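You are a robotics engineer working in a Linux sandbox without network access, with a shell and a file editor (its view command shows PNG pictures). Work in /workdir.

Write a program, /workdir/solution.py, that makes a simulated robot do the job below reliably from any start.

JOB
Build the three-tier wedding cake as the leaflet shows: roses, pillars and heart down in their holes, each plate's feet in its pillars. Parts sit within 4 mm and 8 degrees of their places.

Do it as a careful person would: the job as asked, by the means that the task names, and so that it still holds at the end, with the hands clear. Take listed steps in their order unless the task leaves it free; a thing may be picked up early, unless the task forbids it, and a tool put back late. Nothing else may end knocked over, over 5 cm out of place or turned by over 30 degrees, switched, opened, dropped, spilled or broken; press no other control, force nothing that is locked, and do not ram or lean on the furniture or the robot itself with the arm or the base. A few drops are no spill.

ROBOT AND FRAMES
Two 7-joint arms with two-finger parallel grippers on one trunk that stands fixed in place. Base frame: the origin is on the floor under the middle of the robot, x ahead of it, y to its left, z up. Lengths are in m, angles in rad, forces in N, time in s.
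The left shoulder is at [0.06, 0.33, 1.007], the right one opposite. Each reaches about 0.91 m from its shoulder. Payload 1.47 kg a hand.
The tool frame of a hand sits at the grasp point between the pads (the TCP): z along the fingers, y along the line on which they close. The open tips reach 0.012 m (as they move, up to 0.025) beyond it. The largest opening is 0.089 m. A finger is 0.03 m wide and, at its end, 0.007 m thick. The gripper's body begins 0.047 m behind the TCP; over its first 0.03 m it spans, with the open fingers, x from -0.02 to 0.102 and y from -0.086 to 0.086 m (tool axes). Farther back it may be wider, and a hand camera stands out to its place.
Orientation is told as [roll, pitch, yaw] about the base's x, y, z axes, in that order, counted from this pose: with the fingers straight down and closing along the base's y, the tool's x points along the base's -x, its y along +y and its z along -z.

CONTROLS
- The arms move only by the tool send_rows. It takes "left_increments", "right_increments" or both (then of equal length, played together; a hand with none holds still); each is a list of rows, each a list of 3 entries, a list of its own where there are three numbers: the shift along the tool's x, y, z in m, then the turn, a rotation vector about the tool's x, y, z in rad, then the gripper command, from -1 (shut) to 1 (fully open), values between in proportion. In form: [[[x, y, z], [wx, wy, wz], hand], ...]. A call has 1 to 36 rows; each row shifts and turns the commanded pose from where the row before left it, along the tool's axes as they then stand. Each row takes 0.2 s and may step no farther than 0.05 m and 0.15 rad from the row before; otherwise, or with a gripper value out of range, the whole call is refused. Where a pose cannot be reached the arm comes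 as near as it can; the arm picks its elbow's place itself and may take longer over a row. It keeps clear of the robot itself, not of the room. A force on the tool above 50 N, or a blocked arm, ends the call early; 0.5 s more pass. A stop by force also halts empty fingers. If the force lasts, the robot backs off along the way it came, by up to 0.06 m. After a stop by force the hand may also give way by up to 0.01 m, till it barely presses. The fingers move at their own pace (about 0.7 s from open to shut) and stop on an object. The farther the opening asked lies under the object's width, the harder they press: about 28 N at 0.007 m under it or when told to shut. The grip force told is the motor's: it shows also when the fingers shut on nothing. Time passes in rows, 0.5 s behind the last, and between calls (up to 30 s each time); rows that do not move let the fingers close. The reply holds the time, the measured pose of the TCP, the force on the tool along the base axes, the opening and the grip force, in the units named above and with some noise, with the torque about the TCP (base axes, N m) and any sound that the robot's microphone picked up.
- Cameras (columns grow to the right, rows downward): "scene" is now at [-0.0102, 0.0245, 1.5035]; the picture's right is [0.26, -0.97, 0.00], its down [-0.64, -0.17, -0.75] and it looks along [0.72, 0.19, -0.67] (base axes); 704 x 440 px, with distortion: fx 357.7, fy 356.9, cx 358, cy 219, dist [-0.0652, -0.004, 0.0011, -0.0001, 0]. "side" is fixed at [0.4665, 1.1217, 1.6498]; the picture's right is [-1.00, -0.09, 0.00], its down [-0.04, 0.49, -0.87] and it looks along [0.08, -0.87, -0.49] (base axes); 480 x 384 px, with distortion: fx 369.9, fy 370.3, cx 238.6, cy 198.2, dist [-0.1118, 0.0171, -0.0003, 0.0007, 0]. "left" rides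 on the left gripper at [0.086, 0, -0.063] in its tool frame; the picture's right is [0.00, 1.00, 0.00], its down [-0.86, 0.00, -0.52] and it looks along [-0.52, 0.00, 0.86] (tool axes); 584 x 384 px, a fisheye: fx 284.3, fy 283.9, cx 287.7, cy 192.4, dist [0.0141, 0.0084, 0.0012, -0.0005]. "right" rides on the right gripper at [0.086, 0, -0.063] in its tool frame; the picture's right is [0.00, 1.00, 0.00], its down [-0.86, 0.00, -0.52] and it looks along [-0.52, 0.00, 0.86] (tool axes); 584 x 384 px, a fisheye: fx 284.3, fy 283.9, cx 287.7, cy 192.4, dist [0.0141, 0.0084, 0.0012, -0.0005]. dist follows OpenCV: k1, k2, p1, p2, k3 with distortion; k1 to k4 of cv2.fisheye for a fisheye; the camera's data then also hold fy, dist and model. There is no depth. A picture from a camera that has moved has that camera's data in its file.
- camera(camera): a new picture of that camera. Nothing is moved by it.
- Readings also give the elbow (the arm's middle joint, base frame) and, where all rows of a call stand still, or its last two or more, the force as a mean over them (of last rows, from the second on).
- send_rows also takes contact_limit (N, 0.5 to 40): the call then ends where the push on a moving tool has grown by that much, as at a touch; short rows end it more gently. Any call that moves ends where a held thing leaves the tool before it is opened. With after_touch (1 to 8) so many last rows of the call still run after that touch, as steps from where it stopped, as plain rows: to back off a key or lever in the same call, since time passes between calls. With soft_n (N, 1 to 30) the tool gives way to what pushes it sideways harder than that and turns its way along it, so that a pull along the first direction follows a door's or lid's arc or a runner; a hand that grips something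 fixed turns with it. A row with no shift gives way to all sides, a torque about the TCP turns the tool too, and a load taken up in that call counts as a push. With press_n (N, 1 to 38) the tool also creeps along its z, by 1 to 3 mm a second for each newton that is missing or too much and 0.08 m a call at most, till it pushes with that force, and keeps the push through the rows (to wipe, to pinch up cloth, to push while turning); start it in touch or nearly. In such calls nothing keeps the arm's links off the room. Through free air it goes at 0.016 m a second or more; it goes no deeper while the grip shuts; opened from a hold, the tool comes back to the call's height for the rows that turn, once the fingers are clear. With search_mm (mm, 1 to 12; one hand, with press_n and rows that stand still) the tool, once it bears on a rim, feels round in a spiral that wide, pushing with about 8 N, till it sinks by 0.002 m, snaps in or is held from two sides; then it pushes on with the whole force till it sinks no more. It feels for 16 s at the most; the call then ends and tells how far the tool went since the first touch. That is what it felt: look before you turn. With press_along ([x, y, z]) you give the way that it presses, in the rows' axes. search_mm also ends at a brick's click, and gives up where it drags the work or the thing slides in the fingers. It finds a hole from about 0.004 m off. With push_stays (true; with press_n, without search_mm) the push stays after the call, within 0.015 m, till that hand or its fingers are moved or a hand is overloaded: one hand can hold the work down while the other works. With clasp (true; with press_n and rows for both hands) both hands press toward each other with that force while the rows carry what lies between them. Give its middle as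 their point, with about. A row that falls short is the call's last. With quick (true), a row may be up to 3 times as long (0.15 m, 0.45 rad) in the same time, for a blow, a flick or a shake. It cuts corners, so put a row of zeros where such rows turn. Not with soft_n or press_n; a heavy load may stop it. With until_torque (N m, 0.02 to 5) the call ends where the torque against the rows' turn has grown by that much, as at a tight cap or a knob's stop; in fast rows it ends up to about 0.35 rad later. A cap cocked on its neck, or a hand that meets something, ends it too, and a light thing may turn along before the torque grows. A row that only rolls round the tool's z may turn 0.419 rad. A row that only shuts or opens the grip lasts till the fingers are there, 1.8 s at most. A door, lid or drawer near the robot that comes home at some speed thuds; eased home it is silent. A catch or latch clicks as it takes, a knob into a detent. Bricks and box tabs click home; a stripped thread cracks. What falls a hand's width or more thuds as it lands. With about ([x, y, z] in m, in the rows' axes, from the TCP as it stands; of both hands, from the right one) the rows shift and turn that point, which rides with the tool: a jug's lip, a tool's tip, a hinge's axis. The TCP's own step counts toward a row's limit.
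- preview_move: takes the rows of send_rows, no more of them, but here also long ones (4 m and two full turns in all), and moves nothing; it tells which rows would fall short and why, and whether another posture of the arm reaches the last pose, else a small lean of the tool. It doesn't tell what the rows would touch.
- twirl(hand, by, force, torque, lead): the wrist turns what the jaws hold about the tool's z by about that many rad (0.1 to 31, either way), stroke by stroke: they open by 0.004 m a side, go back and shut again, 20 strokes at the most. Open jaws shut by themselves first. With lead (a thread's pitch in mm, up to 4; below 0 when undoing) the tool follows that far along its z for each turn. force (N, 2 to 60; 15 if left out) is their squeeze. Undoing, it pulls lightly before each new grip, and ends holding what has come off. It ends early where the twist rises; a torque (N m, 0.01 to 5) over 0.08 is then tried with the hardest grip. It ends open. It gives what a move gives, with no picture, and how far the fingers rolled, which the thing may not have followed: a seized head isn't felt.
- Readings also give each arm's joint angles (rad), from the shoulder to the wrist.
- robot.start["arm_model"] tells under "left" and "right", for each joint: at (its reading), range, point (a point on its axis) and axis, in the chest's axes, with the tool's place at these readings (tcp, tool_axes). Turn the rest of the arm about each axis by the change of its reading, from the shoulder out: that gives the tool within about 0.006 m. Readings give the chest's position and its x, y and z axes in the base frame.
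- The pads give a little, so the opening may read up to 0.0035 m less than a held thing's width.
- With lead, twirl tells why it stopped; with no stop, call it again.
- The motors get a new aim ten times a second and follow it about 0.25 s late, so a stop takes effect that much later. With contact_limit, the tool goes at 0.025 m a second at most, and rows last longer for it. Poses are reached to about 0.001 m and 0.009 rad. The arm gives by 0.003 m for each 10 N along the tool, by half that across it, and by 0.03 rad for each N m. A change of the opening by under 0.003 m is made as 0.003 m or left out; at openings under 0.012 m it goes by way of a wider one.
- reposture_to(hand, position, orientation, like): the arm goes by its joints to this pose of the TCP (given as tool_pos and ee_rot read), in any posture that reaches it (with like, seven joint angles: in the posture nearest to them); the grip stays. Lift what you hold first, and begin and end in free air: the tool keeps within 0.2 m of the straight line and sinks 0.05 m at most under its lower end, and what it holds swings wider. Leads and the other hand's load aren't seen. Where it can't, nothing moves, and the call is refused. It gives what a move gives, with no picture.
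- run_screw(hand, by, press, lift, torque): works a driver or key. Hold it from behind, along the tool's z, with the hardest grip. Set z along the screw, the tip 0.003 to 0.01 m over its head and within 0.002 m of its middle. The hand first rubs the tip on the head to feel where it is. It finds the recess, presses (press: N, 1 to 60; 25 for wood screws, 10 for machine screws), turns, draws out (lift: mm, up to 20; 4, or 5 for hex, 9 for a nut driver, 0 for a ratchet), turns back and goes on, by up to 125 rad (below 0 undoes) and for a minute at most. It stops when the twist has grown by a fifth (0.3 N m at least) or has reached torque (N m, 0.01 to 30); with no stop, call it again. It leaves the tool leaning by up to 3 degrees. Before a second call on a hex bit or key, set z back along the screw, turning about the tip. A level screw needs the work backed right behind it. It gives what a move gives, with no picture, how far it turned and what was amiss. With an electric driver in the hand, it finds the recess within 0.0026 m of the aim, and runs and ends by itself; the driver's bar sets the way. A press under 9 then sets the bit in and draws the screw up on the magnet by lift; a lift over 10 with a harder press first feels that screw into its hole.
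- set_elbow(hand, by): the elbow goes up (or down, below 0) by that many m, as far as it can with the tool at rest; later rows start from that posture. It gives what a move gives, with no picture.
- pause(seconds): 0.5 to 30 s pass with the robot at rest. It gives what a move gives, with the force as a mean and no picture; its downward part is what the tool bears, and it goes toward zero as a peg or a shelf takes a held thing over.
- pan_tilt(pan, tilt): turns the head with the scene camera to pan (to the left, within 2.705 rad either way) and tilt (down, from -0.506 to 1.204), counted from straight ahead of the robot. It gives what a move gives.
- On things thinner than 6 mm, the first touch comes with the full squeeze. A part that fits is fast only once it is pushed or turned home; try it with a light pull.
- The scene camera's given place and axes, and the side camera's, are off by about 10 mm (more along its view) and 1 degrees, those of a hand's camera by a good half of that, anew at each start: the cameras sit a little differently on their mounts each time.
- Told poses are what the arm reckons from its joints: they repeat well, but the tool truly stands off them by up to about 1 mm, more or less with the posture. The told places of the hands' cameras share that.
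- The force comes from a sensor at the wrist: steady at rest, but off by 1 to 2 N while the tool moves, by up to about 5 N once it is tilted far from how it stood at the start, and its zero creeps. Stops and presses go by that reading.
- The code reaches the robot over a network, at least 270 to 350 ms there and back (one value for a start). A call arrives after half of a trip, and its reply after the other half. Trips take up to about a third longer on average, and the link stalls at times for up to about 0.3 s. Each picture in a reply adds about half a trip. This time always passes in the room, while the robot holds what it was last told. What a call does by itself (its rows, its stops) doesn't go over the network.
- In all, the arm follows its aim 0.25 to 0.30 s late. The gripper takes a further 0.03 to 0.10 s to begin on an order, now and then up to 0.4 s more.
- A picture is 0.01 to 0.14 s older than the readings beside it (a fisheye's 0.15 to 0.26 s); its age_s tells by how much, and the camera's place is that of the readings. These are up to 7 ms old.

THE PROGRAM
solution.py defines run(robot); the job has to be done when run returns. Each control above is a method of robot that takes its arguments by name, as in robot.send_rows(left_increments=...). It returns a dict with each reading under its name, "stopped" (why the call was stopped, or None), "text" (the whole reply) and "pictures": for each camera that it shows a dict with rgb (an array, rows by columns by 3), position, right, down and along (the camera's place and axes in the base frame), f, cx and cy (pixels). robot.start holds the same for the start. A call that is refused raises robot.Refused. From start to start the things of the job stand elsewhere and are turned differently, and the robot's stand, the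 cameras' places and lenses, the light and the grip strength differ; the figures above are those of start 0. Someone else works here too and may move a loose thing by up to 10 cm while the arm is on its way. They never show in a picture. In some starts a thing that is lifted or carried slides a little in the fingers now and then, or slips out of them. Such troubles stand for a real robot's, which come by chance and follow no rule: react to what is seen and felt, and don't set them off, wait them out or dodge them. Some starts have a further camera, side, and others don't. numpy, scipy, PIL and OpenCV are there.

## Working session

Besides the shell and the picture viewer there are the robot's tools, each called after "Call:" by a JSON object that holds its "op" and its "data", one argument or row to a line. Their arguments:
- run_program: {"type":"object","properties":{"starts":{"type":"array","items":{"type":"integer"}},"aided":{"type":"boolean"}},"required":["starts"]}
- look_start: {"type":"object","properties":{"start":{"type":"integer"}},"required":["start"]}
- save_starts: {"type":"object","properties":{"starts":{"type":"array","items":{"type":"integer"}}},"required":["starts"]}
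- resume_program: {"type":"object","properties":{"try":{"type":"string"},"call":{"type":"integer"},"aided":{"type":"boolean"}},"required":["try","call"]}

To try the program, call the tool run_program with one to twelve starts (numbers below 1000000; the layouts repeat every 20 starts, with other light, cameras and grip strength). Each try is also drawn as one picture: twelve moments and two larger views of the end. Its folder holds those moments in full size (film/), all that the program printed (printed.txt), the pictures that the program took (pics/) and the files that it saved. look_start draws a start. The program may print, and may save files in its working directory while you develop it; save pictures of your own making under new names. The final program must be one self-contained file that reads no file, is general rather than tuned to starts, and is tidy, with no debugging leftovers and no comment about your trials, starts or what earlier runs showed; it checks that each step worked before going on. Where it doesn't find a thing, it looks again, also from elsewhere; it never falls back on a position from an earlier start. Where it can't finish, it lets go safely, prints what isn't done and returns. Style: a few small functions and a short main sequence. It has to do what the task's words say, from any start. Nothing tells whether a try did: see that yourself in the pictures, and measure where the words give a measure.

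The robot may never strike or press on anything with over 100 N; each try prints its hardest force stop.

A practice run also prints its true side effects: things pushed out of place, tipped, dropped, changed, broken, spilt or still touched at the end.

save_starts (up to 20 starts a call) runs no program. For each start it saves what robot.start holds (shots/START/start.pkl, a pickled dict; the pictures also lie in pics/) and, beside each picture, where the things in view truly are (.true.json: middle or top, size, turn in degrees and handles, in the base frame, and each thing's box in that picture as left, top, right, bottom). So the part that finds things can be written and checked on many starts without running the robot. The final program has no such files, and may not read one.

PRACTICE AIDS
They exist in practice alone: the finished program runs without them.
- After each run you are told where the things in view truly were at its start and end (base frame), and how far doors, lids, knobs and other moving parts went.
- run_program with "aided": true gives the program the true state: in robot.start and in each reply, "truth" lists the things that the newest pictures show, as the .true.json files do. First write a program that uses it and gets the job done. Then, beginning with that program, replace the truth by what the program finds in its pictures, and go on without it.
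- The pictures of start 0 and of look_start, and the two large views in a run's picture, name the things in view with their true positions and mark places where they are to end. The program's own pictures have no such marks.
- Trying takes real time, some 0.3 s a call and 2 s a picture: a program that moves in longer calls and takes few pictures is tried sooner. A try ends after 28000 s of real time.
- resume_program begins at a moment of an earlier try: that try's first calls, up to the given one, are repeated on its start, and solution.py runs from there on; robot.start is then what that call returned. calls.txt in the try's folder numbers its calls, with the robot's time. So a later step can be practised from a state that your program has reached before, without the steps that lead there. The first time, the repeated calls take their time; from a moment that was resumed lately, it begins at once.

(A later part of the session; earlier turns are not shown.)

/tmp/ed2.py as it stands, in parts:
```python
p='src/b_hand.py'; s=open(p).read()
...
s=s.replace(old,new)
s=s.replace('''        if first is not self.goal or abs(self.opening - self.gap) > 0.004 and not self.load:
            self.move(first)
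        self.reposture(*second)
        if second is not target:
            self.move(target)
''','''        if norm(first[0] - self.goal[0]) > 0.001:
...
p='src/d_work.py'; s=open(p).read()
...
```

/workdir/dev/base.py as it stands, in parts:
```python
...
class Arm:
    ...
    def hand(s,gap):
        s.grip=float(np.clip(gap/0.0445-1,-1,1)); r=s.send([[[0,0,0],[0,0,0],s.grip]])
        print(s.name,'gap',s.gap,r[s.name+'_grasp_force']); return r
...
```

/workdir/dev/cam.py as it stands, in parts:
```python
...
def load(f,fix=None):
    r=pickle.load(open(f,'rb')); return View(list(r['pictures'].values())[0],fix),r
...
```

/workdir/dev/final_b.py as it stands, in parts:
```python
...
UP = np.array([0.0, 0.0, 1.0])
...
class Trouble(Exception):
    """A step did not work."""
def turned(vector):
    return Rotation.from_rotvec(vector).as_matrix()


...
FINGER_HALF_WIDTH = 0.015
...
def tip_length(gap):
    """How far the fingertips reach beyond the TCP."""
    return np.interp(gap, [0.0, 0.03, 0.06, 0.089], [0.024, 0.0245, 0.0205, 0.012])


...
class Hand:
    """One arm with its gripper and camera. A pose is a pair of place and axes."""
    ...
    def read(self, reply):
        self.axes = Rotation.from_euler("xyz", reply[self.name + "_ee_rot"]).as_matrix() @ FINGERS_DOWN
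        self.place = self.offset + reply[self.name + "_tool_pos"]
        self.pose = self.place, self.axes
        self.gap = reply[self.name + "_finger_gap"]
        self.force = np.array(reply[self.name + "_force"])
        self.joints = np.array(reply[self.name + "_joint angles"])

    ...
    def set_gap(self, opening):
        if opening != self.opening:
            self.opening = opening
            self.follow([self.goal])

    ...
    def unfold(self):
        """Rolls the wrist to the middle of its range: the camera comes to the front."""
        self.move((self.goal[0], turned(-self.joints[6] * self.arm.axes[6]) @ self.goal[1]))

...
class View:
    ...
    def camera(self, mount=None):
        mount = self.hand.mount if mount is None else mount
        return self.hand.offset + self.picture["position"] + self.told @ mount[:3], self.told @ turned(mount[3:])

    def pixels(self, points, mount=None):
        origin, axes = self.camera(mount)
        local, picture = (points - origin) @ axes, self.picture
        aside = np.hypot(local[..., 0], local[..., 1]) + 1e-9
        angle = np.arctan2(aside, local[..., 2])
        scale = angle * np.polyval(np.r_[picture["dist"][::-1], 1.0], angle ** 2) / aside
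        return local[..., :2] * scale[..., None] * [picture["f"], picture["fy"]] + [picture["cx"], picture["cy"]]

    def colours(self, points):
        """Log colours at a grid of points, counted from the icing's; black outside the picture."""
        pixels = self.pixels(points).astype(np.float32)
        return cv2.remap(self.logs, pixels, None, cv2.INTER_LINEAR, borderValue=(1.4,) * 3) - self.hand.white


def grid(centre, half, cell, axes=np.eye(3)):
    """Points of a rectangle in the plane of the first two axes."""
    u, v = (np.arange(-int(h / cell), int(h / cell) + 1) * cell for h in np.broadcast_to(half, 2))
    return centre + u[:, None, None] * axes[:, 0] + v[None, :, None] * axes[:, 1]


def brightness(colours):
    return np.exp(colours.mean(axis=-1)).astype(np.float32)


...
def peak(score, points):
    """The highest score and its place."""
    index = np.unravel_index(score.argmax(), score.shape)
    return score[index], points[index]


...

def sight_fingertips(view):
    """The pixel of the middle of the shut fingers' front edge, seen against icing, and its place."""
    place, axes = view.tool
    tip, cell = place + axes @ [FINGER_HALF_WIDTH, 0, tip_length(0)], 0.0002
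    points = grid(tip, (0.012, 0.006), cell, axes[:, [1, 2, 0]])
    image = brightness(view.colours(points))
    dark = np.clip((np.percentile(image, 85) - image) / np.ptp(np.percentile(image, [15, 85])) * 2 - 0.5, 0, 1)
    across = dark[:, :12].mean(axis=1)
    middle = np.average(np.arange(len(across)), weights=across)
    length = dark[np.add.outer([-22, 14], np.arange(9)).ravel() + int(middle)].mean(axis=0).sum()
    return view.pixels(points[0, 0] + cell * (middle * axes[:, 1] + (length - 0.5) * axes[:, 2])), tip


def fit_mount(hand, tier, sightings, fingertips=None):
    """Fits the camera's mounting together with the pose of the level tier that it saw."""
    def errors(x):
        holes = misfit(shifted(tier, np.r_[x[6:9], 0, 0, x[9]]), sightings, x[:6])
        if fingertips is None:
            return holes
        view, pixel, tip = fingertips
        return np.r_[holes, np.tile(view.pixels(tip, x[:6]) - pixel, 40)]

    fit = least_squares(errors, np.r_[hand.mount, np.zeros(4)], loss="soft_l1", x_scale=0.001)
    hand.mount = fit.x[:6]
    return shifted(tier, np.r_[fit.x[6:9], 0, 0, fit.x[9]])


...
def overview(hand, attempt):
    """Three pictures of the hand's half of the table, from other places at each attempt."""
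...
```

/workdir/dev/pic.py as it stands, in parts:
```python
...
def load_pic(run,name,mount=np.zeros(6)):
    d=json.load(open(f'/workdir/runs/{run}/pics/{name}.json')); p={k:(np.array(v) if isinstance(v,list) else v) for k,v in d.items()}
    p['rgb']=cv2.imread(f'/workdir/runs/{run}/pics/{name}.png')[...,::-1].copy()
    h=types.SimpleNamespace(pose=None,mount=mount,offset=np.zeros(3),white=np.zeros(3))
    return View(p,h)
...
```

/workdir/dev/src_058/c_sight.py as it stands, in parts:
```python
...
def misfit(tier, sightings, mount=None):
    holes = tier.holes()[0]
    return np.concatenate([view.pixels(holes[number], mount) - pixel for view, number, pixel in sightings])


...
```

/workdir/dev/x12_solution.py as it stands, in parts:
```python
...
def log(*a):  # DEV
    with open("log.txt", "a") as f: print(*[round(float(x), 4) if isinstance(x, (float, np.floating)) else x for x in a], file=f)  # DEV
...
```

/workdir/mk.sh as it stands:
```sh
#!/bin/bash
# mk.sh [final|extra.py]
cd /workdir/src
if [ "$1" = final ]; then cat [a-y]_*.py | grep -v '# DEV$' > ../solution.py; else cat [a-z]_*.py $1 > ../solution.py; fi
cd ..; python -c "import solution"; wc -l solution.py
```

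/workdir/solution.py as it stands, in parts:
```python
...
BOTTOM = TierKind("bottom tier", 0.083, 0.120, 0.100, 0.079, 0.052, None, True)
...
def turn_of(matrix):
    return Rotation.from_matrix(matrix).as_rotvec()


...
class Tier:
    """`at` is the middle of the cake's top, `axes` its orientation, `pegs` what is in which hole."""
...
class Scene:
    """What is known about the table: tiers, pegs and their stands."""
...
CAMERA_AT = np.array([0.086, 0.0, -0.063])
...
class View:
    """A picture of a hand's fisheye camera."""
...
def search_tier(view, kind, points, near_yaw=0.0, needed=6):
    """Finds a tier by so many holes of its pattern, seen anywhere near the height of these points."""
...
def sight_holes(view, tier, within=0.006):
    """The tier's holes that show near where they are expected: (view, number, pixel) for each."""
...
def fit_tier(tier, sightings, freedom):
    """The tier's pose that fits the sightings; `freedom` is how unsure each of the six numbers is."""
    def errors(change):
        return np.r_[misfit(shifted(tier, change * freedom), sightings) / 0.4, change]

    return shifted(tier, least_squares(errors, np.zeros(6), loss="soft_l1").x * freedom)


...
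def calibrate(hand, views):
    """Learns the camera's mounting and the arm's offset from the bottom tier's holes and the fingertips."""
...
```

```bash
cd /workdir && cat > dev/recal.py <<'E'
import sys,glob,types,numpy as np
sys.path.insert(0,'/workdir/dev'); sys.path.insert(0,'/workdir')
import solution as S
from pic import *
np.set_printoptions(precision=2,suppress=True,linewidth=200)
def tool(p):
    y=p['right']; a=np.arctan2(0.52,0.86); z=np.cos(a)*p['along']-np.sin(a)*p['down']; x=np.cross(y,z)
    ax=Rotation.from_matrix(np.c_[x,y,z]).as_matrix(); return p['position']-ax@CAMERA_AT,ax
def recal(run,name,scene):
    fs=[f.split('/')[-1][:-4] for f in sorted(glob.glob(f'/workdir/runs/{run}/pics/*_{name}.png')) if not f.split('/')[-1].startswith('000')][:9]
    h=types.SimpleNamespace(name=name,scene=scene,pose=None,mount=np.zeros(6),offset=np.zeros(3),white=np.zeros(3),goal=(np.zeros(3),np.eye(3)))
    vs=[load_pic(run,f) for f in fs]
    for v in vs: v.hand=h; v.tool=tool(v.picture)
    S.circle_tier=lambda hand,tier: vs[3:]
    S.calibrate(h,vs[:3]); return h,vs
if __name__=='__main__':
    for r in sys.argv[1:]:
      for d in sorted(glob.glob('/workdir/runs/'+r+'*')):
        run=d.split('/')[-1]; sc=Scene(); out=run
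        for n in('left','right'):
            h,vs=recal(run,n,sc); out+=' | %s %s'%((h.mount[:3]*1e3).round(1),np.degrees(h.mount[3:]).round(1))
        print(out,'off',(h.offset*1e3).round(1),(sc.tiers[BOTTOM].at*1e3).round(1))
E
python dev/recal.py 058
```

```text
058_start123450 | [ 1.  -0.3 -2.2] [-0.  -0.3 -0.3] | [-6.   4.7 -3.1] [ 0.6  0.3 -0.2] off [0. 0. 0.] [773.3  57.5 826.1]
058_start15558 | [ 1.7 -0.6 13.8] [-0.8  0.9  0.2] | [-2.4  1.6  5.4] [0.1 0.1 0.2] off [ 1.2 -1.9  0.1] [776.9  33.5 821.6]
058_start2716 | [0.8 0.1 9.1] [ 0.  -0.1 -0.1] | [ 3.2  4.3 -7.6] [-0.1 -0.7  0.1] off [ 0.5 -0.2  0.1] [785.8  42.  821.7]
058_start31020 | [-2.8  4.8 -0.5] [ 0.1  0.1 -0. ] | [-3.4  1.2  0.9] [0.3 0.3 0.5] off [1.2 2.  1.2] [777.9  57.7 821.9]
058_start318895 | [-3.8 -2.7 -1.5] [ 0.1  0.1 -0.2] | [-8.7 -1.  -3.1] [-0.6 -0.4  0.2] off [ 0.  -1.9  1. ] [774.6  22.5 821.5]
058_start4573 | [ 1.1  1.  -2.7] [-0.1 -0.3 -0.3] | [-0.2 -4.9 -5.5] [-0.3  0.7  0.1] off [ 0.7 -0.   2.1] [780.1  29.7 822.1]
058_start471105 | [-7.4 -3.9 -4.3] [-0.3 -0.  -0.3] | [-0.8  0.  -4.7] [-0.3 -0.4 -0.4] off [ 0.7 -1.5 -1.2] [777.   35.1 820.9]
058_start60014 | [ 2.2 -4.7 -0.5] [-0.2  0.2  0. ] | [-1.4 -1.4 13.1] [-0.3  0.3  0.2] off [ 0.1 -0.1  0.3] [784.9  45.9 821.3]
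058_start666699 | [1.6 3.2 1.3] [-0.  -0.2 -0.4] | [  0.7 -10.   12.2] [0.2 0.1 0.6] off [-0.   0.7  1.8] [775.4  39.1 820.7]
058_start77731 | [ 0.5 -4.7 -8.7] [-0.4  0.6  0.7] | [-0.7 -4.7 -6.4] [ 0.  -0.2  0.7] off [ 0.6  1.7 -0.7] [779.3  53.6 820.6]
058_start840077 | [-4.7 -5.2  7.2] [-0.3  0.1  0. ] | [-1.7 -1.8  8.4] [-0.4  0.6  0.1] off [-0.7  1.   0.1] [785.8  26.1 821.7]
058_start905312 | [ 2.3 -3.9 -5.1] [-0.4  0.4 -0.2] | [-6.3 -2.  -8.2] [-0.3 -0.7  0.2] off [ 0.9 -1.  -1.1] [782.9  40.8 821.3]
```

```bash
cd /workdir && cat > dev/tips.py <<'E'
import sys; sys.path.insert(0,'/workdir/dev')
from recal import *
t=[]
for run,n in (('058_start123450','right'),('058_start123450','left'),('058_start666699','right'),('058_start15558','left')):
    h,vs=recal(run,n,Scene()); v=vs[-1]; px,tip=sight_fingertips(v)
    place,axes=v.tool
    im=v.picture['rgb'][...,::-1]; x0,y0=int(px[0])-50,int(px[1])-45
    c=cv2.resize(im[y0:y0+90,x0:x0+100],None,fx=4,fy=4,interpolation=cv2.INTER_CUBIC)
    cv2.drawMarker(c,tuple(int(a) for a in((px-[x0,y0]+0.5)*4)),(0,0,255),0,12,1)
    cv2.drawMarker(c,tuple(int(a) for a in((v.pixels(tip,np.zeros(6))-[x0,y0]+0.5)*4)),(0,255,0),0,12,1); t.append(c)
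cv2.imwrite('/workdir/dev/m.png',np.hstack(t))
E
python dev/tips.py
```

```text
(no output)
```

View /workdir/dev/m.png

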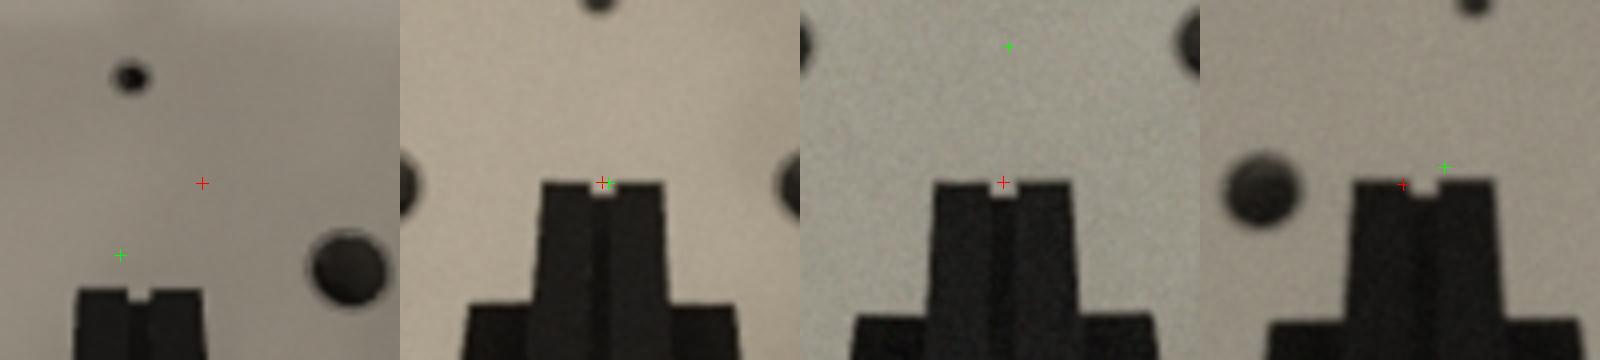

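```bash
cd /workdir && python - <<'E'
p='src/c_sight.py'; s=open(p).read()
a=s.index('def sight_fingertips(view):'); b=s.index('def fit_mount(')
new='''def search_fingertips(view, points):
    """The point of a grid across and along the shut fingers where their dark bar ends."""
    across, along = np.mgrid[-24:25, -24:25] * norm(points[1, 0] - points[0, 0])
    bar, ahead = (abs(across) < 0.004) & (along < 0), (abs(across) < 0.004) & (along > 0) & (along < 0.002)
    beside = (abs(abs(across) - 0.007) < 0.001) & (abs(along + 0.003) < 0.003)
    kernel = bar / bar.sum() - ahead / ahead.sum() / 2 - beside / beside.sum() / 2
    dark = brightness(view.colours(points)) < 0.55
    value, place = peak(cv2.filter2D(dark.astype(np.float32), -1, kernel), points)
    log("fingertips", value)  # DEV
    if value < 0.6:
        raise Trouble(f"the {view.hand.name} fingertips do not show")
    return place


def sight_fingertips(view):
    """The pixel of the middle of the shut fingers' front edge, seen against icing, and its place."""
    place, axes = view.tool
    tip, cell, plane = place + axes @ [FINGER_HALF_WIDTH, 0, tip_length(0)], 0.0002, axes[:, [1, 2, 0]]
    points = grid(search_fingertips(view, grid(tip, 0.035, 0.0005, plane)), (0.007, 0.004), cell, plane)
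    image = brightness(view.colours(points))
    dark = np.clip((np.percentile(image, 85) - image) / np.ptp(np.percentile(image, [15, 85])) * 2 - 0.5, 0, 1)
    across = dark[:, :12].mean(axis=1)
    middle = np.average(np.arange(len(across)), weights=across)
    length = dark[np.add.outer([-22, 14], np.arange(9)).ravel() + int(middle)].mean(axis=0).sum()
    return view.pixels(points[0, 0] + cell * (middle * axes[:, 1] + (length - 0.5) * axes[:, 2])), tip


'''
open(p,'w').write(s[:a]+new+s[b:])
E
./mk.sh && cat > dev/tipstat.py <<'E'
import sys; sys.path.insert(0,'/workdir/dev')
from recal import *
import final_b as B, pickle
from multiprocessing import Pool
def job(run):
    rec=[]; S.log=lambda *a: rec.append(a); out=[]; sc=Scene()
    for n in('left','right'):
        def both(v,new=sight_fingertips):
            px,tip=new(v); rec.append(('px',px,B.sight_fingertips(v)[0],v.hand.mount.copy())); return px,tip
        S.sight_fingertips=both
        try: h,vs=recal(run,n,sc)
        except Exception as e: return run,repr(e)
        px=[r for r in rec if r[0]=='px'][-1]; m=[r for r in rec if len(r)>1 and r[1]=='mount']
        im=vs[-1].picture['rgb']; x0,y0=int(px[1][0])-24,int(px[1][1])-16
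        c=cv2.resize(im[y0:y0+32,x0:x0+48,::-1],None,fx=2,fy=2,interpolation=cv2.INTER_CUBIC); cv2.drawMarker(c,tuple(int(a) for a in((px[1]-[x0,y0]+0.5)*2)),(0,0,255),0,8,1)
        out.append(dict(val=[r for r in rec if r[0]=='fingertips'][-1][1],d=px[1]-px[2],rms=m[-1][-1],rms0=m[-2][-1],n=m[-1][-3],mount=h.mount,m0=px[3],off=h.offset,im=c,z=[r for r in rec if len(r)>1 and r[1]=='bottom'][-1][2]))
    return run,out
if __name__=='__main__':
    runs={}
    for d in sorted(glob.glob('/workdir/runs/0*')):
        r=d.split('/')[-1]
        if int(r[:3])>=26 and len(glob.glob(d+'/pics/*png'))>70 and not 39<=int(r[:3])<=56 or r[:3] in('052','053'): runs[r.split('start')[1]]=r
    res=Pool(6).map(job,list(runs.values())); pickle.dump(res,open('/workdir/dev/tipstat.pkl','wb'))
    print(len(res),[r for r in res if isinstance(r[1],str)])
E
nproc; time python dev/tipstat.py
```

```text
1363 solution.py
2multiprocessing.pool.RemoteTraceback: 
"""
Traceback (most recent call last):
  File "/workdir/dev/tipstat.py", line 13, in job
    px=[r for r in rec if r[0]=='px'][-1]; m=[r for r in rec if len(r)>1 and r[1]=='mount']
                                                                             ^^^^^^^^^^^^^
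ValueError: The truth value of an array with more than one element is ambiguous. Use a.any() or a.all()
"""

The above exception was the direct cause of the following exception:

Traceback (most recent call last):
  File "/workdir/dev/tipstat.py", line 23, in <module>
    res=Pool(6).map(job,list(runs.values())); pickle.dump(res,open('/workdir/dev/tipstat.pkl','wb'))
ValueError: The truth value of an array with more than one element is ambiguous. Use a.any() or a.all()

real	0m13.524s
user	0m25.182s
sys	0m1.292s
```

```bash
cd /workdir && sed -i "s/len(r)>1 and r\[1\]==/len(r)>1 and isinstance(r[1],str) and r[1]==/g; s/Pool(6)/Pool(2)/" dev/tipstat.py && python dev/tipstat.py && cat > dev/tipshow.py <<'E'
import pickle,numpy as np,cv2
np.set_printoptions(precision=2,suppress=True,linewidth=200)
res=[r for r in pickle.load(open('/workdir/dev/tipstat.pkl','rb')) if not isinstance(r[1],str)]
A=[(run,i,o) for run,os in res for i,o in enumerate(os)]
q=lambda v:np.percentile(v,[0,5,50,95,100])
for k in('val','rms','rms0','n'): print(k,q([o[k] for _,_,o in A]))
print('new-old px',np.median([o['d'] for _,_,o in A],axis=0),[(run[4:],i,o['d'].round(1).tolist()) for run,i,o in A if abs(o['d']).max()>0.6])
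print('first-stage error mm',q([np.linalg.norm(o['mount'][:3]-o['m0'][:3])*1e3 for _,_,o in A]))
off=np.array([os[1]['off'] for _,os in res])*1e3; print('offsets',[q(off[:,i]) for i in range(3)]); print('z',q([o['z'][2]*1e3 for _,_,o in A]))
t=[o['im'] for _,_,o in A]
while len(t)%16: t.append(t[0]*0)
cv2.imwrite('/workdir/dev/m.png',np.vstack([np.hstack(t[i:i+16]) for i in range(0,len(t),16)]))
E
python dev/tipshow.py
```

```text
40 []
val [0.84 0.85 0.95 0.97 0.98]
rms [0.11 0.15 0.26 0.53 5.92]
rms0 [0.11 0.13 0.22 0.61 0.7 ]
n [69.   70.95 76.   79.   80.  ]
new-old px [-0.01  0.29] [('start65', 0, [-0.1, 1.4]), ('start66', 0, [-0.0, 0.6]), ('start67', 1, [-0.3, 1.4]), ('start68', 0, [-0.1, 1.2]), ('start69', 1, [-0.1, 0.6]), ('start3029', 0, [1.5, 0.8]), ('start3029', 1, [0.0, 0.6]), ('start40206', 0, [-0.0, 0.6]), ('start4100', 0, [-0.2, 1.1]), ('start4100', 1, [-0.1, 1.3]), ('start512348', 0, [-1.5, 0.0]), ('start512348', 1, [1.4, 0.3]), ('start999107', 0, [-5.8, 2.6]), ('start999107', 1, [0.1, 1.5]), ('start70', 0, [120.2, 50.5]), ('start71', 1, [-0.7, 1.8]), ('start72', 1, [0.0, 0.6]), ('start73', 0, [48.3, -20.8]), ('start74', 0, [-2.5, 3.7]), ('start75', 0, [0.2, 0.9]), ('start76', 0, [-0.0, 0.9]), ('start77', 0, [3.1, 0.2]), ('start77', 1, [5.1, 9.5]), ('start78', 1, [4.0, 5.5]), ('start123450', 1, [-8.7, 18.1]), ('start15558', 0, [4.2, -0.1]), ('start2716', 1, [-0.0, 0.7]), ('start31020', 1, [-2.0, 7.3]), ('start318895', 0, [-2.7, 1.5]), ('start318895', 1, [-4.9, -0.4]), ('start4573', 1, [0.9, 1.0]), ('start471105', 0, [0.0, 0.8]), ('start471105', 1, [-0.0, 0.7])]
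first-stage error mm [ 0.16  0.5   1.54  3.34 51.22]
offsets [array([-1.34, -0.86,  0.09,  1.12,  1.32]), array([-1.94, -1.61, -0.29,  1.31,  1.64]), array([-2.07, -1.31,  0.28,  2.22,  2.51])]
z [797.17 819.12 821.25 822.47 825.24]
```

View /workdir/dev/m.png

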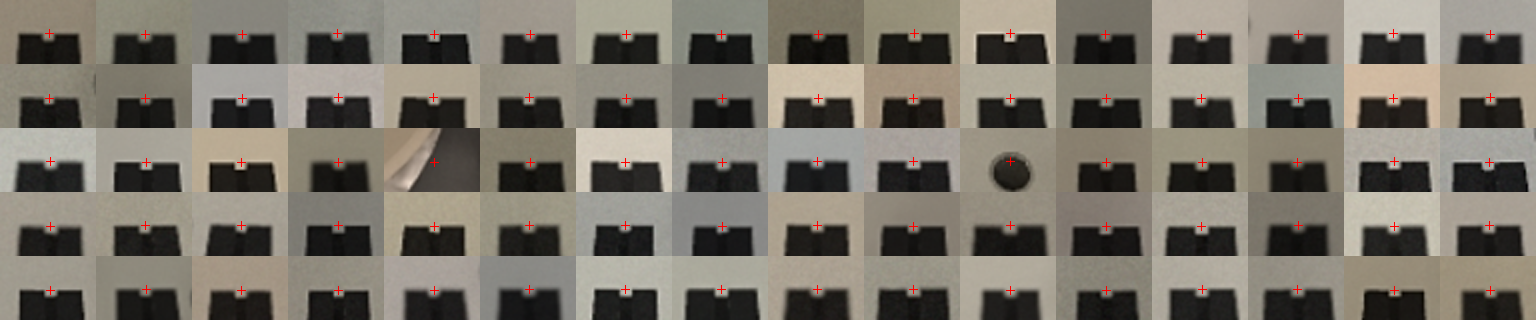

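```bash
cd /workdir && python - <<'E'
p='src/c_sight.py'; s=open(p).read()
s=s.replace('''    dark = brightness(view.colours(points)) < 0.55
    value, place = peak(cv2.filter2D(dark.astype(np.float32), -1, kernel), points)
''','''    dark = (brightness(view.colours(points)) < 0.55).astype(np.float32)
    value, place = peak(cv2.filter2D(dark, -1, kernel, borderType=cv2.BORDER_CONSTANT), points)
''').replace("grid(tip, 0.035, 0.0005, plane)","grid(tip, 0.025, 0.0005, plane)")
open(p,'w').write(s)
E
./mk.sh; sed -i 's/if int(r\[:3\])>=26 and len(glob.glob(d+.\/pics\/\*png.))>70/if int(r[:3])>=22 and len(glob.glob(d+"\/pics\/*png"))>17/' dev/tipstat.py; python dev/tipstat.py | cut -c1-600; python dev/tipshow.py | cut -c1-330; python dev/recal.py 058_start123450
```

```text
1363 solution.py
40 []
val [0.83 0.84 0.94 0.97 0.98]
rms [0.11 0.15 0.26 0.52 2.93]
rms0 [0.11 0.13 0.22 0.61 0.7 ]
n [69.   70.95 76.   79.   80.  ]
new-old px [-0.01  0.29] [('start65', 0, [-0.1, 1.4]), ('start66', 0, [-0.0, 0.6]), ('start67', 1, [-0.3, 1.4]), ('start68', 0, [-0.1, 1.2]), ('start69', 1, [-0.1, 0.6]), ('start17321', 0, [32.5, -12.6]), ('start3029', 0, [1.5, 0.8]), ('start3029', 1, [0.0, 0.6]), ('start40206', 0, [-0.0, 0.6]), ('start4100', 0, [-0.2, 1.1]), ('
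first-stage error mm [ 0.15  0.49  1.5   3.26 16.91]
offsets [array([-1.34, -0.81,  0.09,  1.12,  1.32]), array([-2.19, -1.74, -0.33,  1.31,  1.64]), array([-2.07, -1.42,  0.28,  2.22,  2.51])]
z [818.61 819.82 821.22 822.47 825.24]
058_start123450 | [ 1.  -0.3 -2.2] [-0.  -0.3 -0.3] | [-1.2 -4.4 -0.1] [-0.5 -0.3  0. ] off [0. 0. 0.] [778.9  58.1 825.2]
```

View /workdir/dev/m.png

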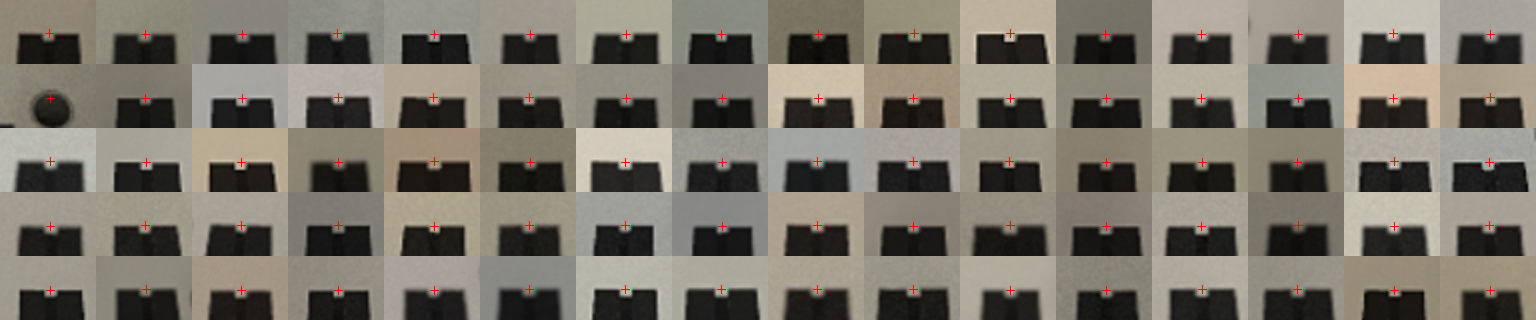

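```bash
cd /workdir && sed -i 's/np.mgrid\[-24:25, -24:25\] \* norm/np.mgrid[-16:17, -48:49] * norm/; s/grid(tip, 0.025, 0.0005, plane)/grid(tip, (0.02, 0.035), 0.0005, plane)/' src/c_sight.py && ./mk.sh && python dev/tipstat.py | cut -c1-600; python dev/tipshow.py | grep -v new-old | cut -c1-330; cat > dev/resid.py <<'E'
import sys; sys.path.insert(0,'/workdir/dev')
from recal import *
fm=S.fit_mount
def fit(hand,tier,sightings,tips=None):
    t=fm(hand,tier,sightings,tips); r=misfit(t,sightings).reshape(-1,2); views=list(dict.fromkeys(s[0] for s in sightings))
    print(hand.name,(t.at*1e3).round(1),(hand.mount[:3]*1e3).round(1),np.degrees(hand.mount[3:]).round(2),' '.join('%d:%.1f,%.1f'%(len(m),*m.mean(0)) for v in views for m in [r[[s[0] is v for s in sightings]]]))
    return t
S.fit_mount=fit; S.log=lambda *a:0
for run in sys.argv[1:]:
    for n in('left','right'): recal(run,n,Scene())
E
python dev/resid.py 058_start123450 058_start77731
```

```text
1363 solution.py
40 []
val [0.85 0.87 0.98 0.99 0.99]
rms [0.11 0.15 0.25 0.51 0.78]
rms0 [0.11 0.13 0.22 0.61 0.7 ]
n [69.   70.95 76.   79.   80.  ]
first-stage error mm [0.15 0.49 1.5  2.94 5.77]
offsets [array([-1.34, -0.85,  0.09,  1.12,  1.32]), array([-2.19, -1.74, -0.37,  1.31,  1.64]), array([-2.07, -1.42,  0.3 ,  2.22,  2.51])]
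z [818.61 820.03 821.25 822.47 825.24]
left [781.4  53.9 821.7] [ 0.8 -0.2 -2.3] [-0.03 -0.24 -0.32] 9:0.2,0.1 9:-0.2,-0.0 9:-0.2,-0.1 9:0.0,0.0 9:0.0,-0.0 8:0.1,0.1 7:0.2,0.2 9:-0.1,-0.0 8:-0.0,-0.2
left [781.5  53.7 821.7] [ 1.  -0.3 -2.2] [-0.05 -0.26 -0.32] 9:0.3,0.1 9:-0.1,-0.0 9:-0.1,-0.1 9:-0.0,-0.0 9:-0.0,-0.1 8:-0.0,0.2 7:0.2,0.2 9:-0.1,-0.0 8:-0.1,-0.1
right [775.4  56.1 826.8] [-1.6  0.7 -2.8] [ 0.03 -0.12 -0.1 ] 9:-0.0,-0.3 9:0.4,0.2 9:-0.6,0.3 9:0.2,0.2 8:0.6,0.0 8:1.4,-0.7 9:-1.0,-0.0 8:-0.8,0.1
right [778.9  58.1 825.2] [-1.2 -4.4 -0.1] [-0.52 -0.32  0.  ] 3:0.5,-0.9 9:-0.3,-0.1 9:-0.1,-0.2 9:-0.1,0.2 9:0.9,0.4 8:0.5,0.3 8:1.9,0.0 9:-0.6,-0.6 8:-2.9,0.9
left [778.8  53.3 820.7] [ 1.3 -4.2 -9. ] [-0.34  0.57  0.75] 7:-0.5,-0.0 9:0.2,-0.0 9:0.4,0.1 9:-0.4,0.1 9:-0.1,0.2 8:-0.4,0.5 8:0.5,-0.3 9:-0.1,-0.0 8:0.2,-0.6
left [779.4  53.6 820.5] [ 0.5 -4.8 -8.6] [-0.39  0.65  0.74] 7:-0.6,-0.1 9:0.2,-0.1 9:0.4,0.0 9:-0.4,0.2 9:0.0,0.5 8:-0.1,0.2 8:0.5,-0.1 9:-0.2,-0.0 8:0.5,-0.7
right [778.1  51.5 821.5] [-0.5 -3.5 -6.8] [ 0.2  -0.19  0.69] 9:0.0,0.1 9:-0.1,-0.1 9:0.1,0.1 9:-0.0,-0.2 9:-0.1,-0.2 9:0.2,0.0 9:0.0,0.3 8:-0.0,-0.0
right [778.8  51.9 821.2] [-0.7 -4.9 -6.3] [ 0.01 -0.2   0.72] 4:0.0,0.1 9:-0.1,0.1 9:-0.2,-0.3 9:0.2,0.1 9:0.2,-0.2 9:-0.1,-0.1 9:0.3,0.2 9:0.1,0.2 8:-0.4,0.3
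```

```bash
cd /workdir && cat > src/x16.py <<'E'


def run(robot):
    scene = Scene()
    hands = [Hand(robot, name, scene) for name in ("left", "right")]
    hand = hands[1]
    hand.set_gap(0.0); hand.unfold()
    look = Hand.look
    def twice(self):
        view = look(self); self.robot.pause(seconds=1.0); look(self); return view
    Hand.look = twice
    calibrate(hand, overview(hand, 0))
E
./mk.sh x16.py
```

```text
1375 solution.py
```

Call:
{"op": "run_program", "data": {
  "starts": [123450]
}}

```text
start 123450: the program ran to its end; ended at 61 s after 44 calls; force stops 0; side effects: none; picture: runs/059_start123450/film.png
truly, at the start (base frame, m): bottom cake tier middle [0.781, 0.055, 0.779], turned -89.0 degrees; pink sugar rose middle [0.637, -0.353, 0.762], turned -89.0 degrees; pink sugar rose middle [0.636, -0.293, 0.762], turned -89.0 degrees; pink sugar rose middle [0.636, -0.233, 0.762], turned -89.0 degrees; pink sugar rose middle [0.635, -0.173, 0.762], turned -89.0 degrees; large red sugar rose middle [0.634, -0.113, 0.765], turned -89.0 degrees; long pillar middle [0.683, 0.228, 0.783], turned -89.0 degrees; long pillar middle [0.682, 0.29, 0.783], turned -89.0 degrees; long pillar middle [0.681, 0.352, 0.783], turned -89.0 degrees; long pillar middle [0.68, 0.414, 0.783], turned -89.0 degrees; middle cake tier middle [0.822, 0.32, 0.79], turned -89.0 degrees; small yellow sugar rose middle [0.707, -0.352, 0.76], turned -89.0 degrees; small yellow sugar rose middle [0.706, -0.292, 0.76], turned -89.0 degrees; small yellow sugar rose middle [0.706, -0.232, 0.76], turned -89.0 degrees; small yellow sugar rose middle [0.705, -0.172, 0.76], turned -89.0 degrees; short pillar middle [0.618, 0.227, 0.773], turned -89.0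 degrees
truly, at the end (base frame, m): bottom cake tier middle [0.781, 0.055, 0.779], turned -89.0 degrees; pink sugar rose middle [0.637, -0.353, 0.762], turned -89.0 degrees; pink sugar rose middle [0.636, -0.293, 0.762], turned -89.0 degrees; pink sugar rose middle [0.636, -0.233, 0.762], turned -89.0 degrees; pink sugar rose middle [0.635, -0.173, 0.762], turned -89.0 degrees; large red sugar rose middle [0.634, -0.113, 0.765], turned -89.0 degrees; long pillar middle [0.683, 0.228, 0.783], turned -89.0 degrees; long pillar middle [0.682, 0.29, 0.783], turned -89.0 degrees; long pillar middle [0.681, 0.352, 0.783], turned -89.0 degrees; long pillar middle [0.68, 0.414, 0.783], turned -89.0 degrees; middle cake tier middle [0.822, 0.32, 0.79], turned -89.0 degrees; small yellow sugar rose middle [0.707, -0.352, 0.76], turned -89.0 degrees; small yellow sugar rose middle [0.706, -0.292, 0.76], turned -89.0 degrees; small yellow sugar rose middle [0.706, -0.232, 0.76], turned -89.0 degrees; small yellow sugar rose middle [0.705, -0.172, 0.76], turned -89.0 degrees; short pillar middle [0.618, 0.227, 0.773], turned -89.0 degrees
```

```bash
cd /workdir && grep -E "mount|bottom|fingertips" runs/059_start123450/log.txt; grep "rows" runs/059_start123450/log.txt | sed -e 's/ F .*//' | tail -11 | cut -c1-140; python - <<'E'
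import sys,pickle,types; sys.path.insert(0,'/workdir/dev'); sys.path.insert(0,'/workdir')
from solution import *
np.set_printoptions(precision=2,suppress=True,linewidth=200)
T=Tier(BOTTOM,[0.7812,0.0548,0.8212],radians(1.2))
for i in range(1,19):
    d=pickle.load(open('runs/059_start123450/v%03d.pkl'%i,'rb')); h=types.SimpleNamespace(pose=d['pose'],mount=np.zeros(6),offset=np.zeros(3),white=np.zeros(3))
    v=View(d['picture'],h); r=search_tier(v,BOTTOM,grid(T.at,0.14,0.001),T.yaw)
    if r:
        s=sight_holes(v,r); f=fit_tier(r,s,np.array([.05,.05,.05,.1,.1,.1]))
        print(i,len(s),'pose err mm',(f.at-T.at)*1e3,'deg',np.degrees(turn_of(f.axes@T.axes.T)),'rms %.2f'%np.sqrt((misfit(f,s)**2).mean()),'age',d['picture'].get('age_s'))
print({k:d['picture'][k] for k in('f','fy','cx','cy','dist')})
E
```

```text
right mount [-1.6524  0.632  -3.4734 -0.688  -1.5267 -1.2348] n 69 rms 0.6617
fingertips 0.9853
right mount [-0.6174 -4.6595 -0.0368 -9.7762 -6.346  -0.11  ] n 71 rms 0.8706
right bottom [0.7793 0.0579 0.8251] 0.8696 offset [0. 0. 0.]
right rows 20 at [ 0.45   -0.6679  1.0151] err [ 0.1  0.5 -0.4] q [-0.5   0.13 -0.23  1.75  0.02  1.26  0.02]
right rows 1 at [ 0.5997 -0.42    0.97  ] err [-0.3  0.   0. ] q [-0.47  0.06  0.08  2.52 -0.7  -0.5   0.42]
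right rows 1 at [ 0.5797 -0.2898  0.9699] err [-0.3  0.2 -0.1] q [-0.13 -0.04  0.32  2.66  0.33 -0.49 -0.18]
right rows 1 at [ 0.5702 -0.1497  0.9703] err [0.2 0.3 0.3] q [ 0.64  0.05 -0.08  2.54  0.69 -0.51 -0.4 ]
right rows 1 at [ 0.7307 -0.1145  0.9188] err [ 0.3547  0.041  -0.2931] q [-0.17  0.6   0.5   1.96 -0.09 -0.28 -0.27]
right rows 6 at [ 0.6661 -0.0015  0.8999] err [-0.2714  0.6135 -0.6481] q [ 0.44  0.59  0.08  2.06  0.06 -0.56 -0.69]
right rows 11 at [ 0.6688 -0.0076  0.9008] err [ 0.0131 -0.9809  0.2519] q [ 0.15  0.64  0.48  2.04  0.34 -0.57  0.1 ]
right rows 6 at [ 0.6541 -0.0104  0.9114] err [-0.483   0.9337  0.0915] q [ 0.25  0.72  0.31  2.1   0.06 -0.97 -0.23]
right rows 4 at [0.6126 0.107  0.9185] err [ 2.0396 -1.8897 -0.5931] q [ 0.87  0.59 -0.02  1.84  0.93 -0.36 -0.67]
right rows 5 at [0.687 0.055 0.895] err [-1.2609  0.8384  0.2554] q [ 0.93  1.02 -0.17  1.12  1.89 -0.63 -1.34]
right rows 2 at [0.6877 0.0543 0.9351] err [ 0.0695 -0.2808  0.2277] q [ 0.88  0.96 -0.07  1.05  1.94 -0.7  -1.49]
3 9 pose err mm [-2.1   1.21  0.75] deg [-0.12 -0.29 -0.25] rms 0.03 age 0.223
4 9 pose err mm [-2.13  1.24  0.73] deg [-0.11 -0.27 -0.23] rms 0.04 age 0.224
5 9 pose err mm [-2.    0.68  2.28] deg [ 0.05 -0.34 -0.37] rms 0.04 age 0.205
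6 9 pose err mm [-1.95  0.81  2.23] deg [ 0.03 -0.37 -0.38] rms 0.05 age 0.193
7 9 pose err mm [-2.17  0.63  2.15] deg [ 0.04 -0.4  -0.32] rms 0.03 age 0.221
8 9 pose err mm [-2.18  0.62  2.16] deg [ 0.04 -0.38 -0.3 ] rms 0.03 age 0.213
9 9 pose err mm [-1.7   0.52  3.6 ] deg [ 0.35 -0.41 -0.29] rms 0.08 age 0.223
10 9 pose err mm [-1.92  0.79  3.41] deg [ 0.4  -0.42 -0.15] rms 0.06 age 0.214
11 8 pose err mm [-3.9   1.51  2.19] deg [ 0.06 -0.08 -0.24] rms 0.05 age 0.208
12 8 pose err mm [-3.78  1.58  2.07] deg [ 0.15 -0.09 -0.25] rms 0.03 age 0.199
13 8 pose err mm [-3.13  1.89  2.61] deg [ 0.52 -0.15 -0.12] rms 0.06 age 0.223
14 8 pose err mm [-3.11  1.73  2.51] deg [ 0.49 -0.17 -0.14] rms 0.06 age 0.195
15 9 pose err mm [-3.21 -0.47  3.65] deg [ 0.08 -0.26 -0.44] rms 0.04 age 0.204
16 9 pose err mm [-2.88 -0.77  2.64] deg [ 0.03 -0.24 -0.46] rms 0.04 age 0.198
17 8 pose err mm [-2.71 -1.67  1.8 ] deg [-0.03 -0.19 -0.66] rms 0.04 age 0.223
18 8 pose err mm [-2.8  -1.62  1.78] deg [-0.05 -0.26 -0.68] rms 0.04 age 0.205
{'f': 284.3, 'fy': 283.9, 'cx': 287.7, 'cy': 192.4, 'dist': array([ 0.01,  0.01,  0.  , -0.  ])}
```

```bash
cd /workdir && cat > dev/cache.py <<'E'
import sys; sys.path.insert(0,'/workdir/dev')
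from recal import *
import pickle,json
from multiprocessing import Pool
S.log=lambda *a:0
def job(run):
    out=[]
    lay=int(run.split('start')[1])%20
    T=[t for t in json.load(open(glob.glob('/workdir/shots/%d/pics/*scene*.true.json'%lay)[0]))['things'] if t['name'].startswith('bottom')][0]
    for n in('left','right'):
        sc=Scene(); h,vs=recal(run,n,sc); tier=sc.tiers[BOTTOM]; tips=sight_fingertips(vs[-1]); old=h.mount.copy(); seen=[]
        h.mount=np.zeros(6)
        for v in vs:
            r=search_tier(v,BOTTOM,grid(tier.at,0.14,0.001),tier.yaw)
            if r:
                s=sight_holes(v,r)
                if len(s)>=6:
                    f=fit_tier(r,s,np.array([.05,.05,.05,.1,.1,.1])); seen.append((v.camera(),v.tool,f.at,f.axes,len(s),abs(misfit(f,s)).max()))
        v=vs[-1]; v.logs=None; v.picture['rgb']=None; v.hand=None
        out.append(dict(run=run,n=n,seen=seen,tips=tips,view=v,old=old,at=tier.at,yaw=tier.yaw,true=np.r_[T['centre'][:2],0.8212]))
    return out
if __name__=='__main__':
    runs=[r for r,_ in pickle.load(open('/workdir/dev/tipstat.pkl','rb'))]
    pickle.dump(sum(Pool(2).map(job,runs),[]),open('/workdir/dev/cal.pkl','wb'))
E
python dev/cache.py && cat > dev/calfit.py <<'E'
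import sys; sys.path.insert(0,'/workdir/dev')
from recal import *
import pickle
D=pickle.load(open('/workdir/dev/cal.pkl','rb'))
def fit(d,sp,sr,prior=True,attool=True,st=0.3):
    v=d['view']; v.hand=types.SimpleNamespace(offset=np.zeros(3))
    def err(x):
        R=turned(x[9]*UP); e=[]
        for (o,a),(tp,ta),at,ax,n,mx in d['seen']:
            turn=a@turned(x[3:6])@a.T; p=o+a@x[:3]+turn@(at-o); r=turn_of(turn@ax@R.T)
            e+=[(p-x[6:9]+(np.cross(r,tp-p) if attool else 0))/sp,r/radians(sr)]
        e.append((v.pixels(d['tips'][1],x[:6])-d['tips'][0])/st)
        if prior: e+=[x[:3]/0.005,x[3:6]/radians(0.45)]
        return np.concatenate(e)
    return least_squares(err,np.r_[d['old'],d['at'],d['yaw']],x_scale=0.001).x
def show(tag,E):
    E=np.array(E)*1e3; m=np.median(E,0); print(tag,'median',m.round(1),'sd',E.std(0).round(2),'max',abs(E-m).max(0).round(1),'123450R',E[[i for i,d in enumerate(D) if '123450' in d['run']][1]].round(1))
if __name__=='__main__':
    print('worst pnp px',np.percentile([s[5] for d in D for s in d['seen']],[50,95,100]))
    show('present        ',[d['at']-d['true'] for d in D])
    for sp,sr,at in((.0006,.15,True),(.0006,.15,False),(.0006,.3,True),(.0006,.07,True),(.001,.1,False),(.001,.05,False)):
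        show('%g %g %d'%(sp*1e3,sr,at),[fit(d,sp,sr,True,at)[6:9]-d['true'] for d in D])
E
python dev/calfit.py
```

```text
worst pnp px [0.1  0.19 0.39]
present         median [0.7 0.1 0.1] sd [0.84 0.99 0.93] max [2.8 3.  4. ] 123450R [-2.1  3.1  4. ]
0.6 0.15 1 median [ 1.1  0.2 -0.2] sd [0.85 0.99 0.75] max [2.8 2.9 2.6] 123450R [-0.8  3.   2.4]
0.6 0.15 0 median [ 1.   0.2 -0. ] sd [0.85 0.96 0.93] max [2.6 2.9 3.7] 123450R [-1.5  3.1  3.7]
0.6 0.3 1 median [ 1.1  0.2 -0.2] sd [0.85 0.99 0.75] max [2.9 2.8 2.6] 123450R [-0.7  2.9  2.4]
0.6 0.07 1 median [ 1.2  0.2 -0.3] sd [0.86 1.   0.75] max [2.8 3.1 2.7] 123450R [-1.   3.3  2.4]
1 0.1 0 median [ 1.1  0.2 -0. ] sd [0.88 0.99 1.04] max [2.7 3.1 3.6] 123450R [-1.6  3.3  3.6]
1 0.05 0 median [1.1 0.2 0. ] sd [0.89 1.01 1.04] max [2.9 3.2 3.6] 123450R [-1.8  3.4  3.7]
```

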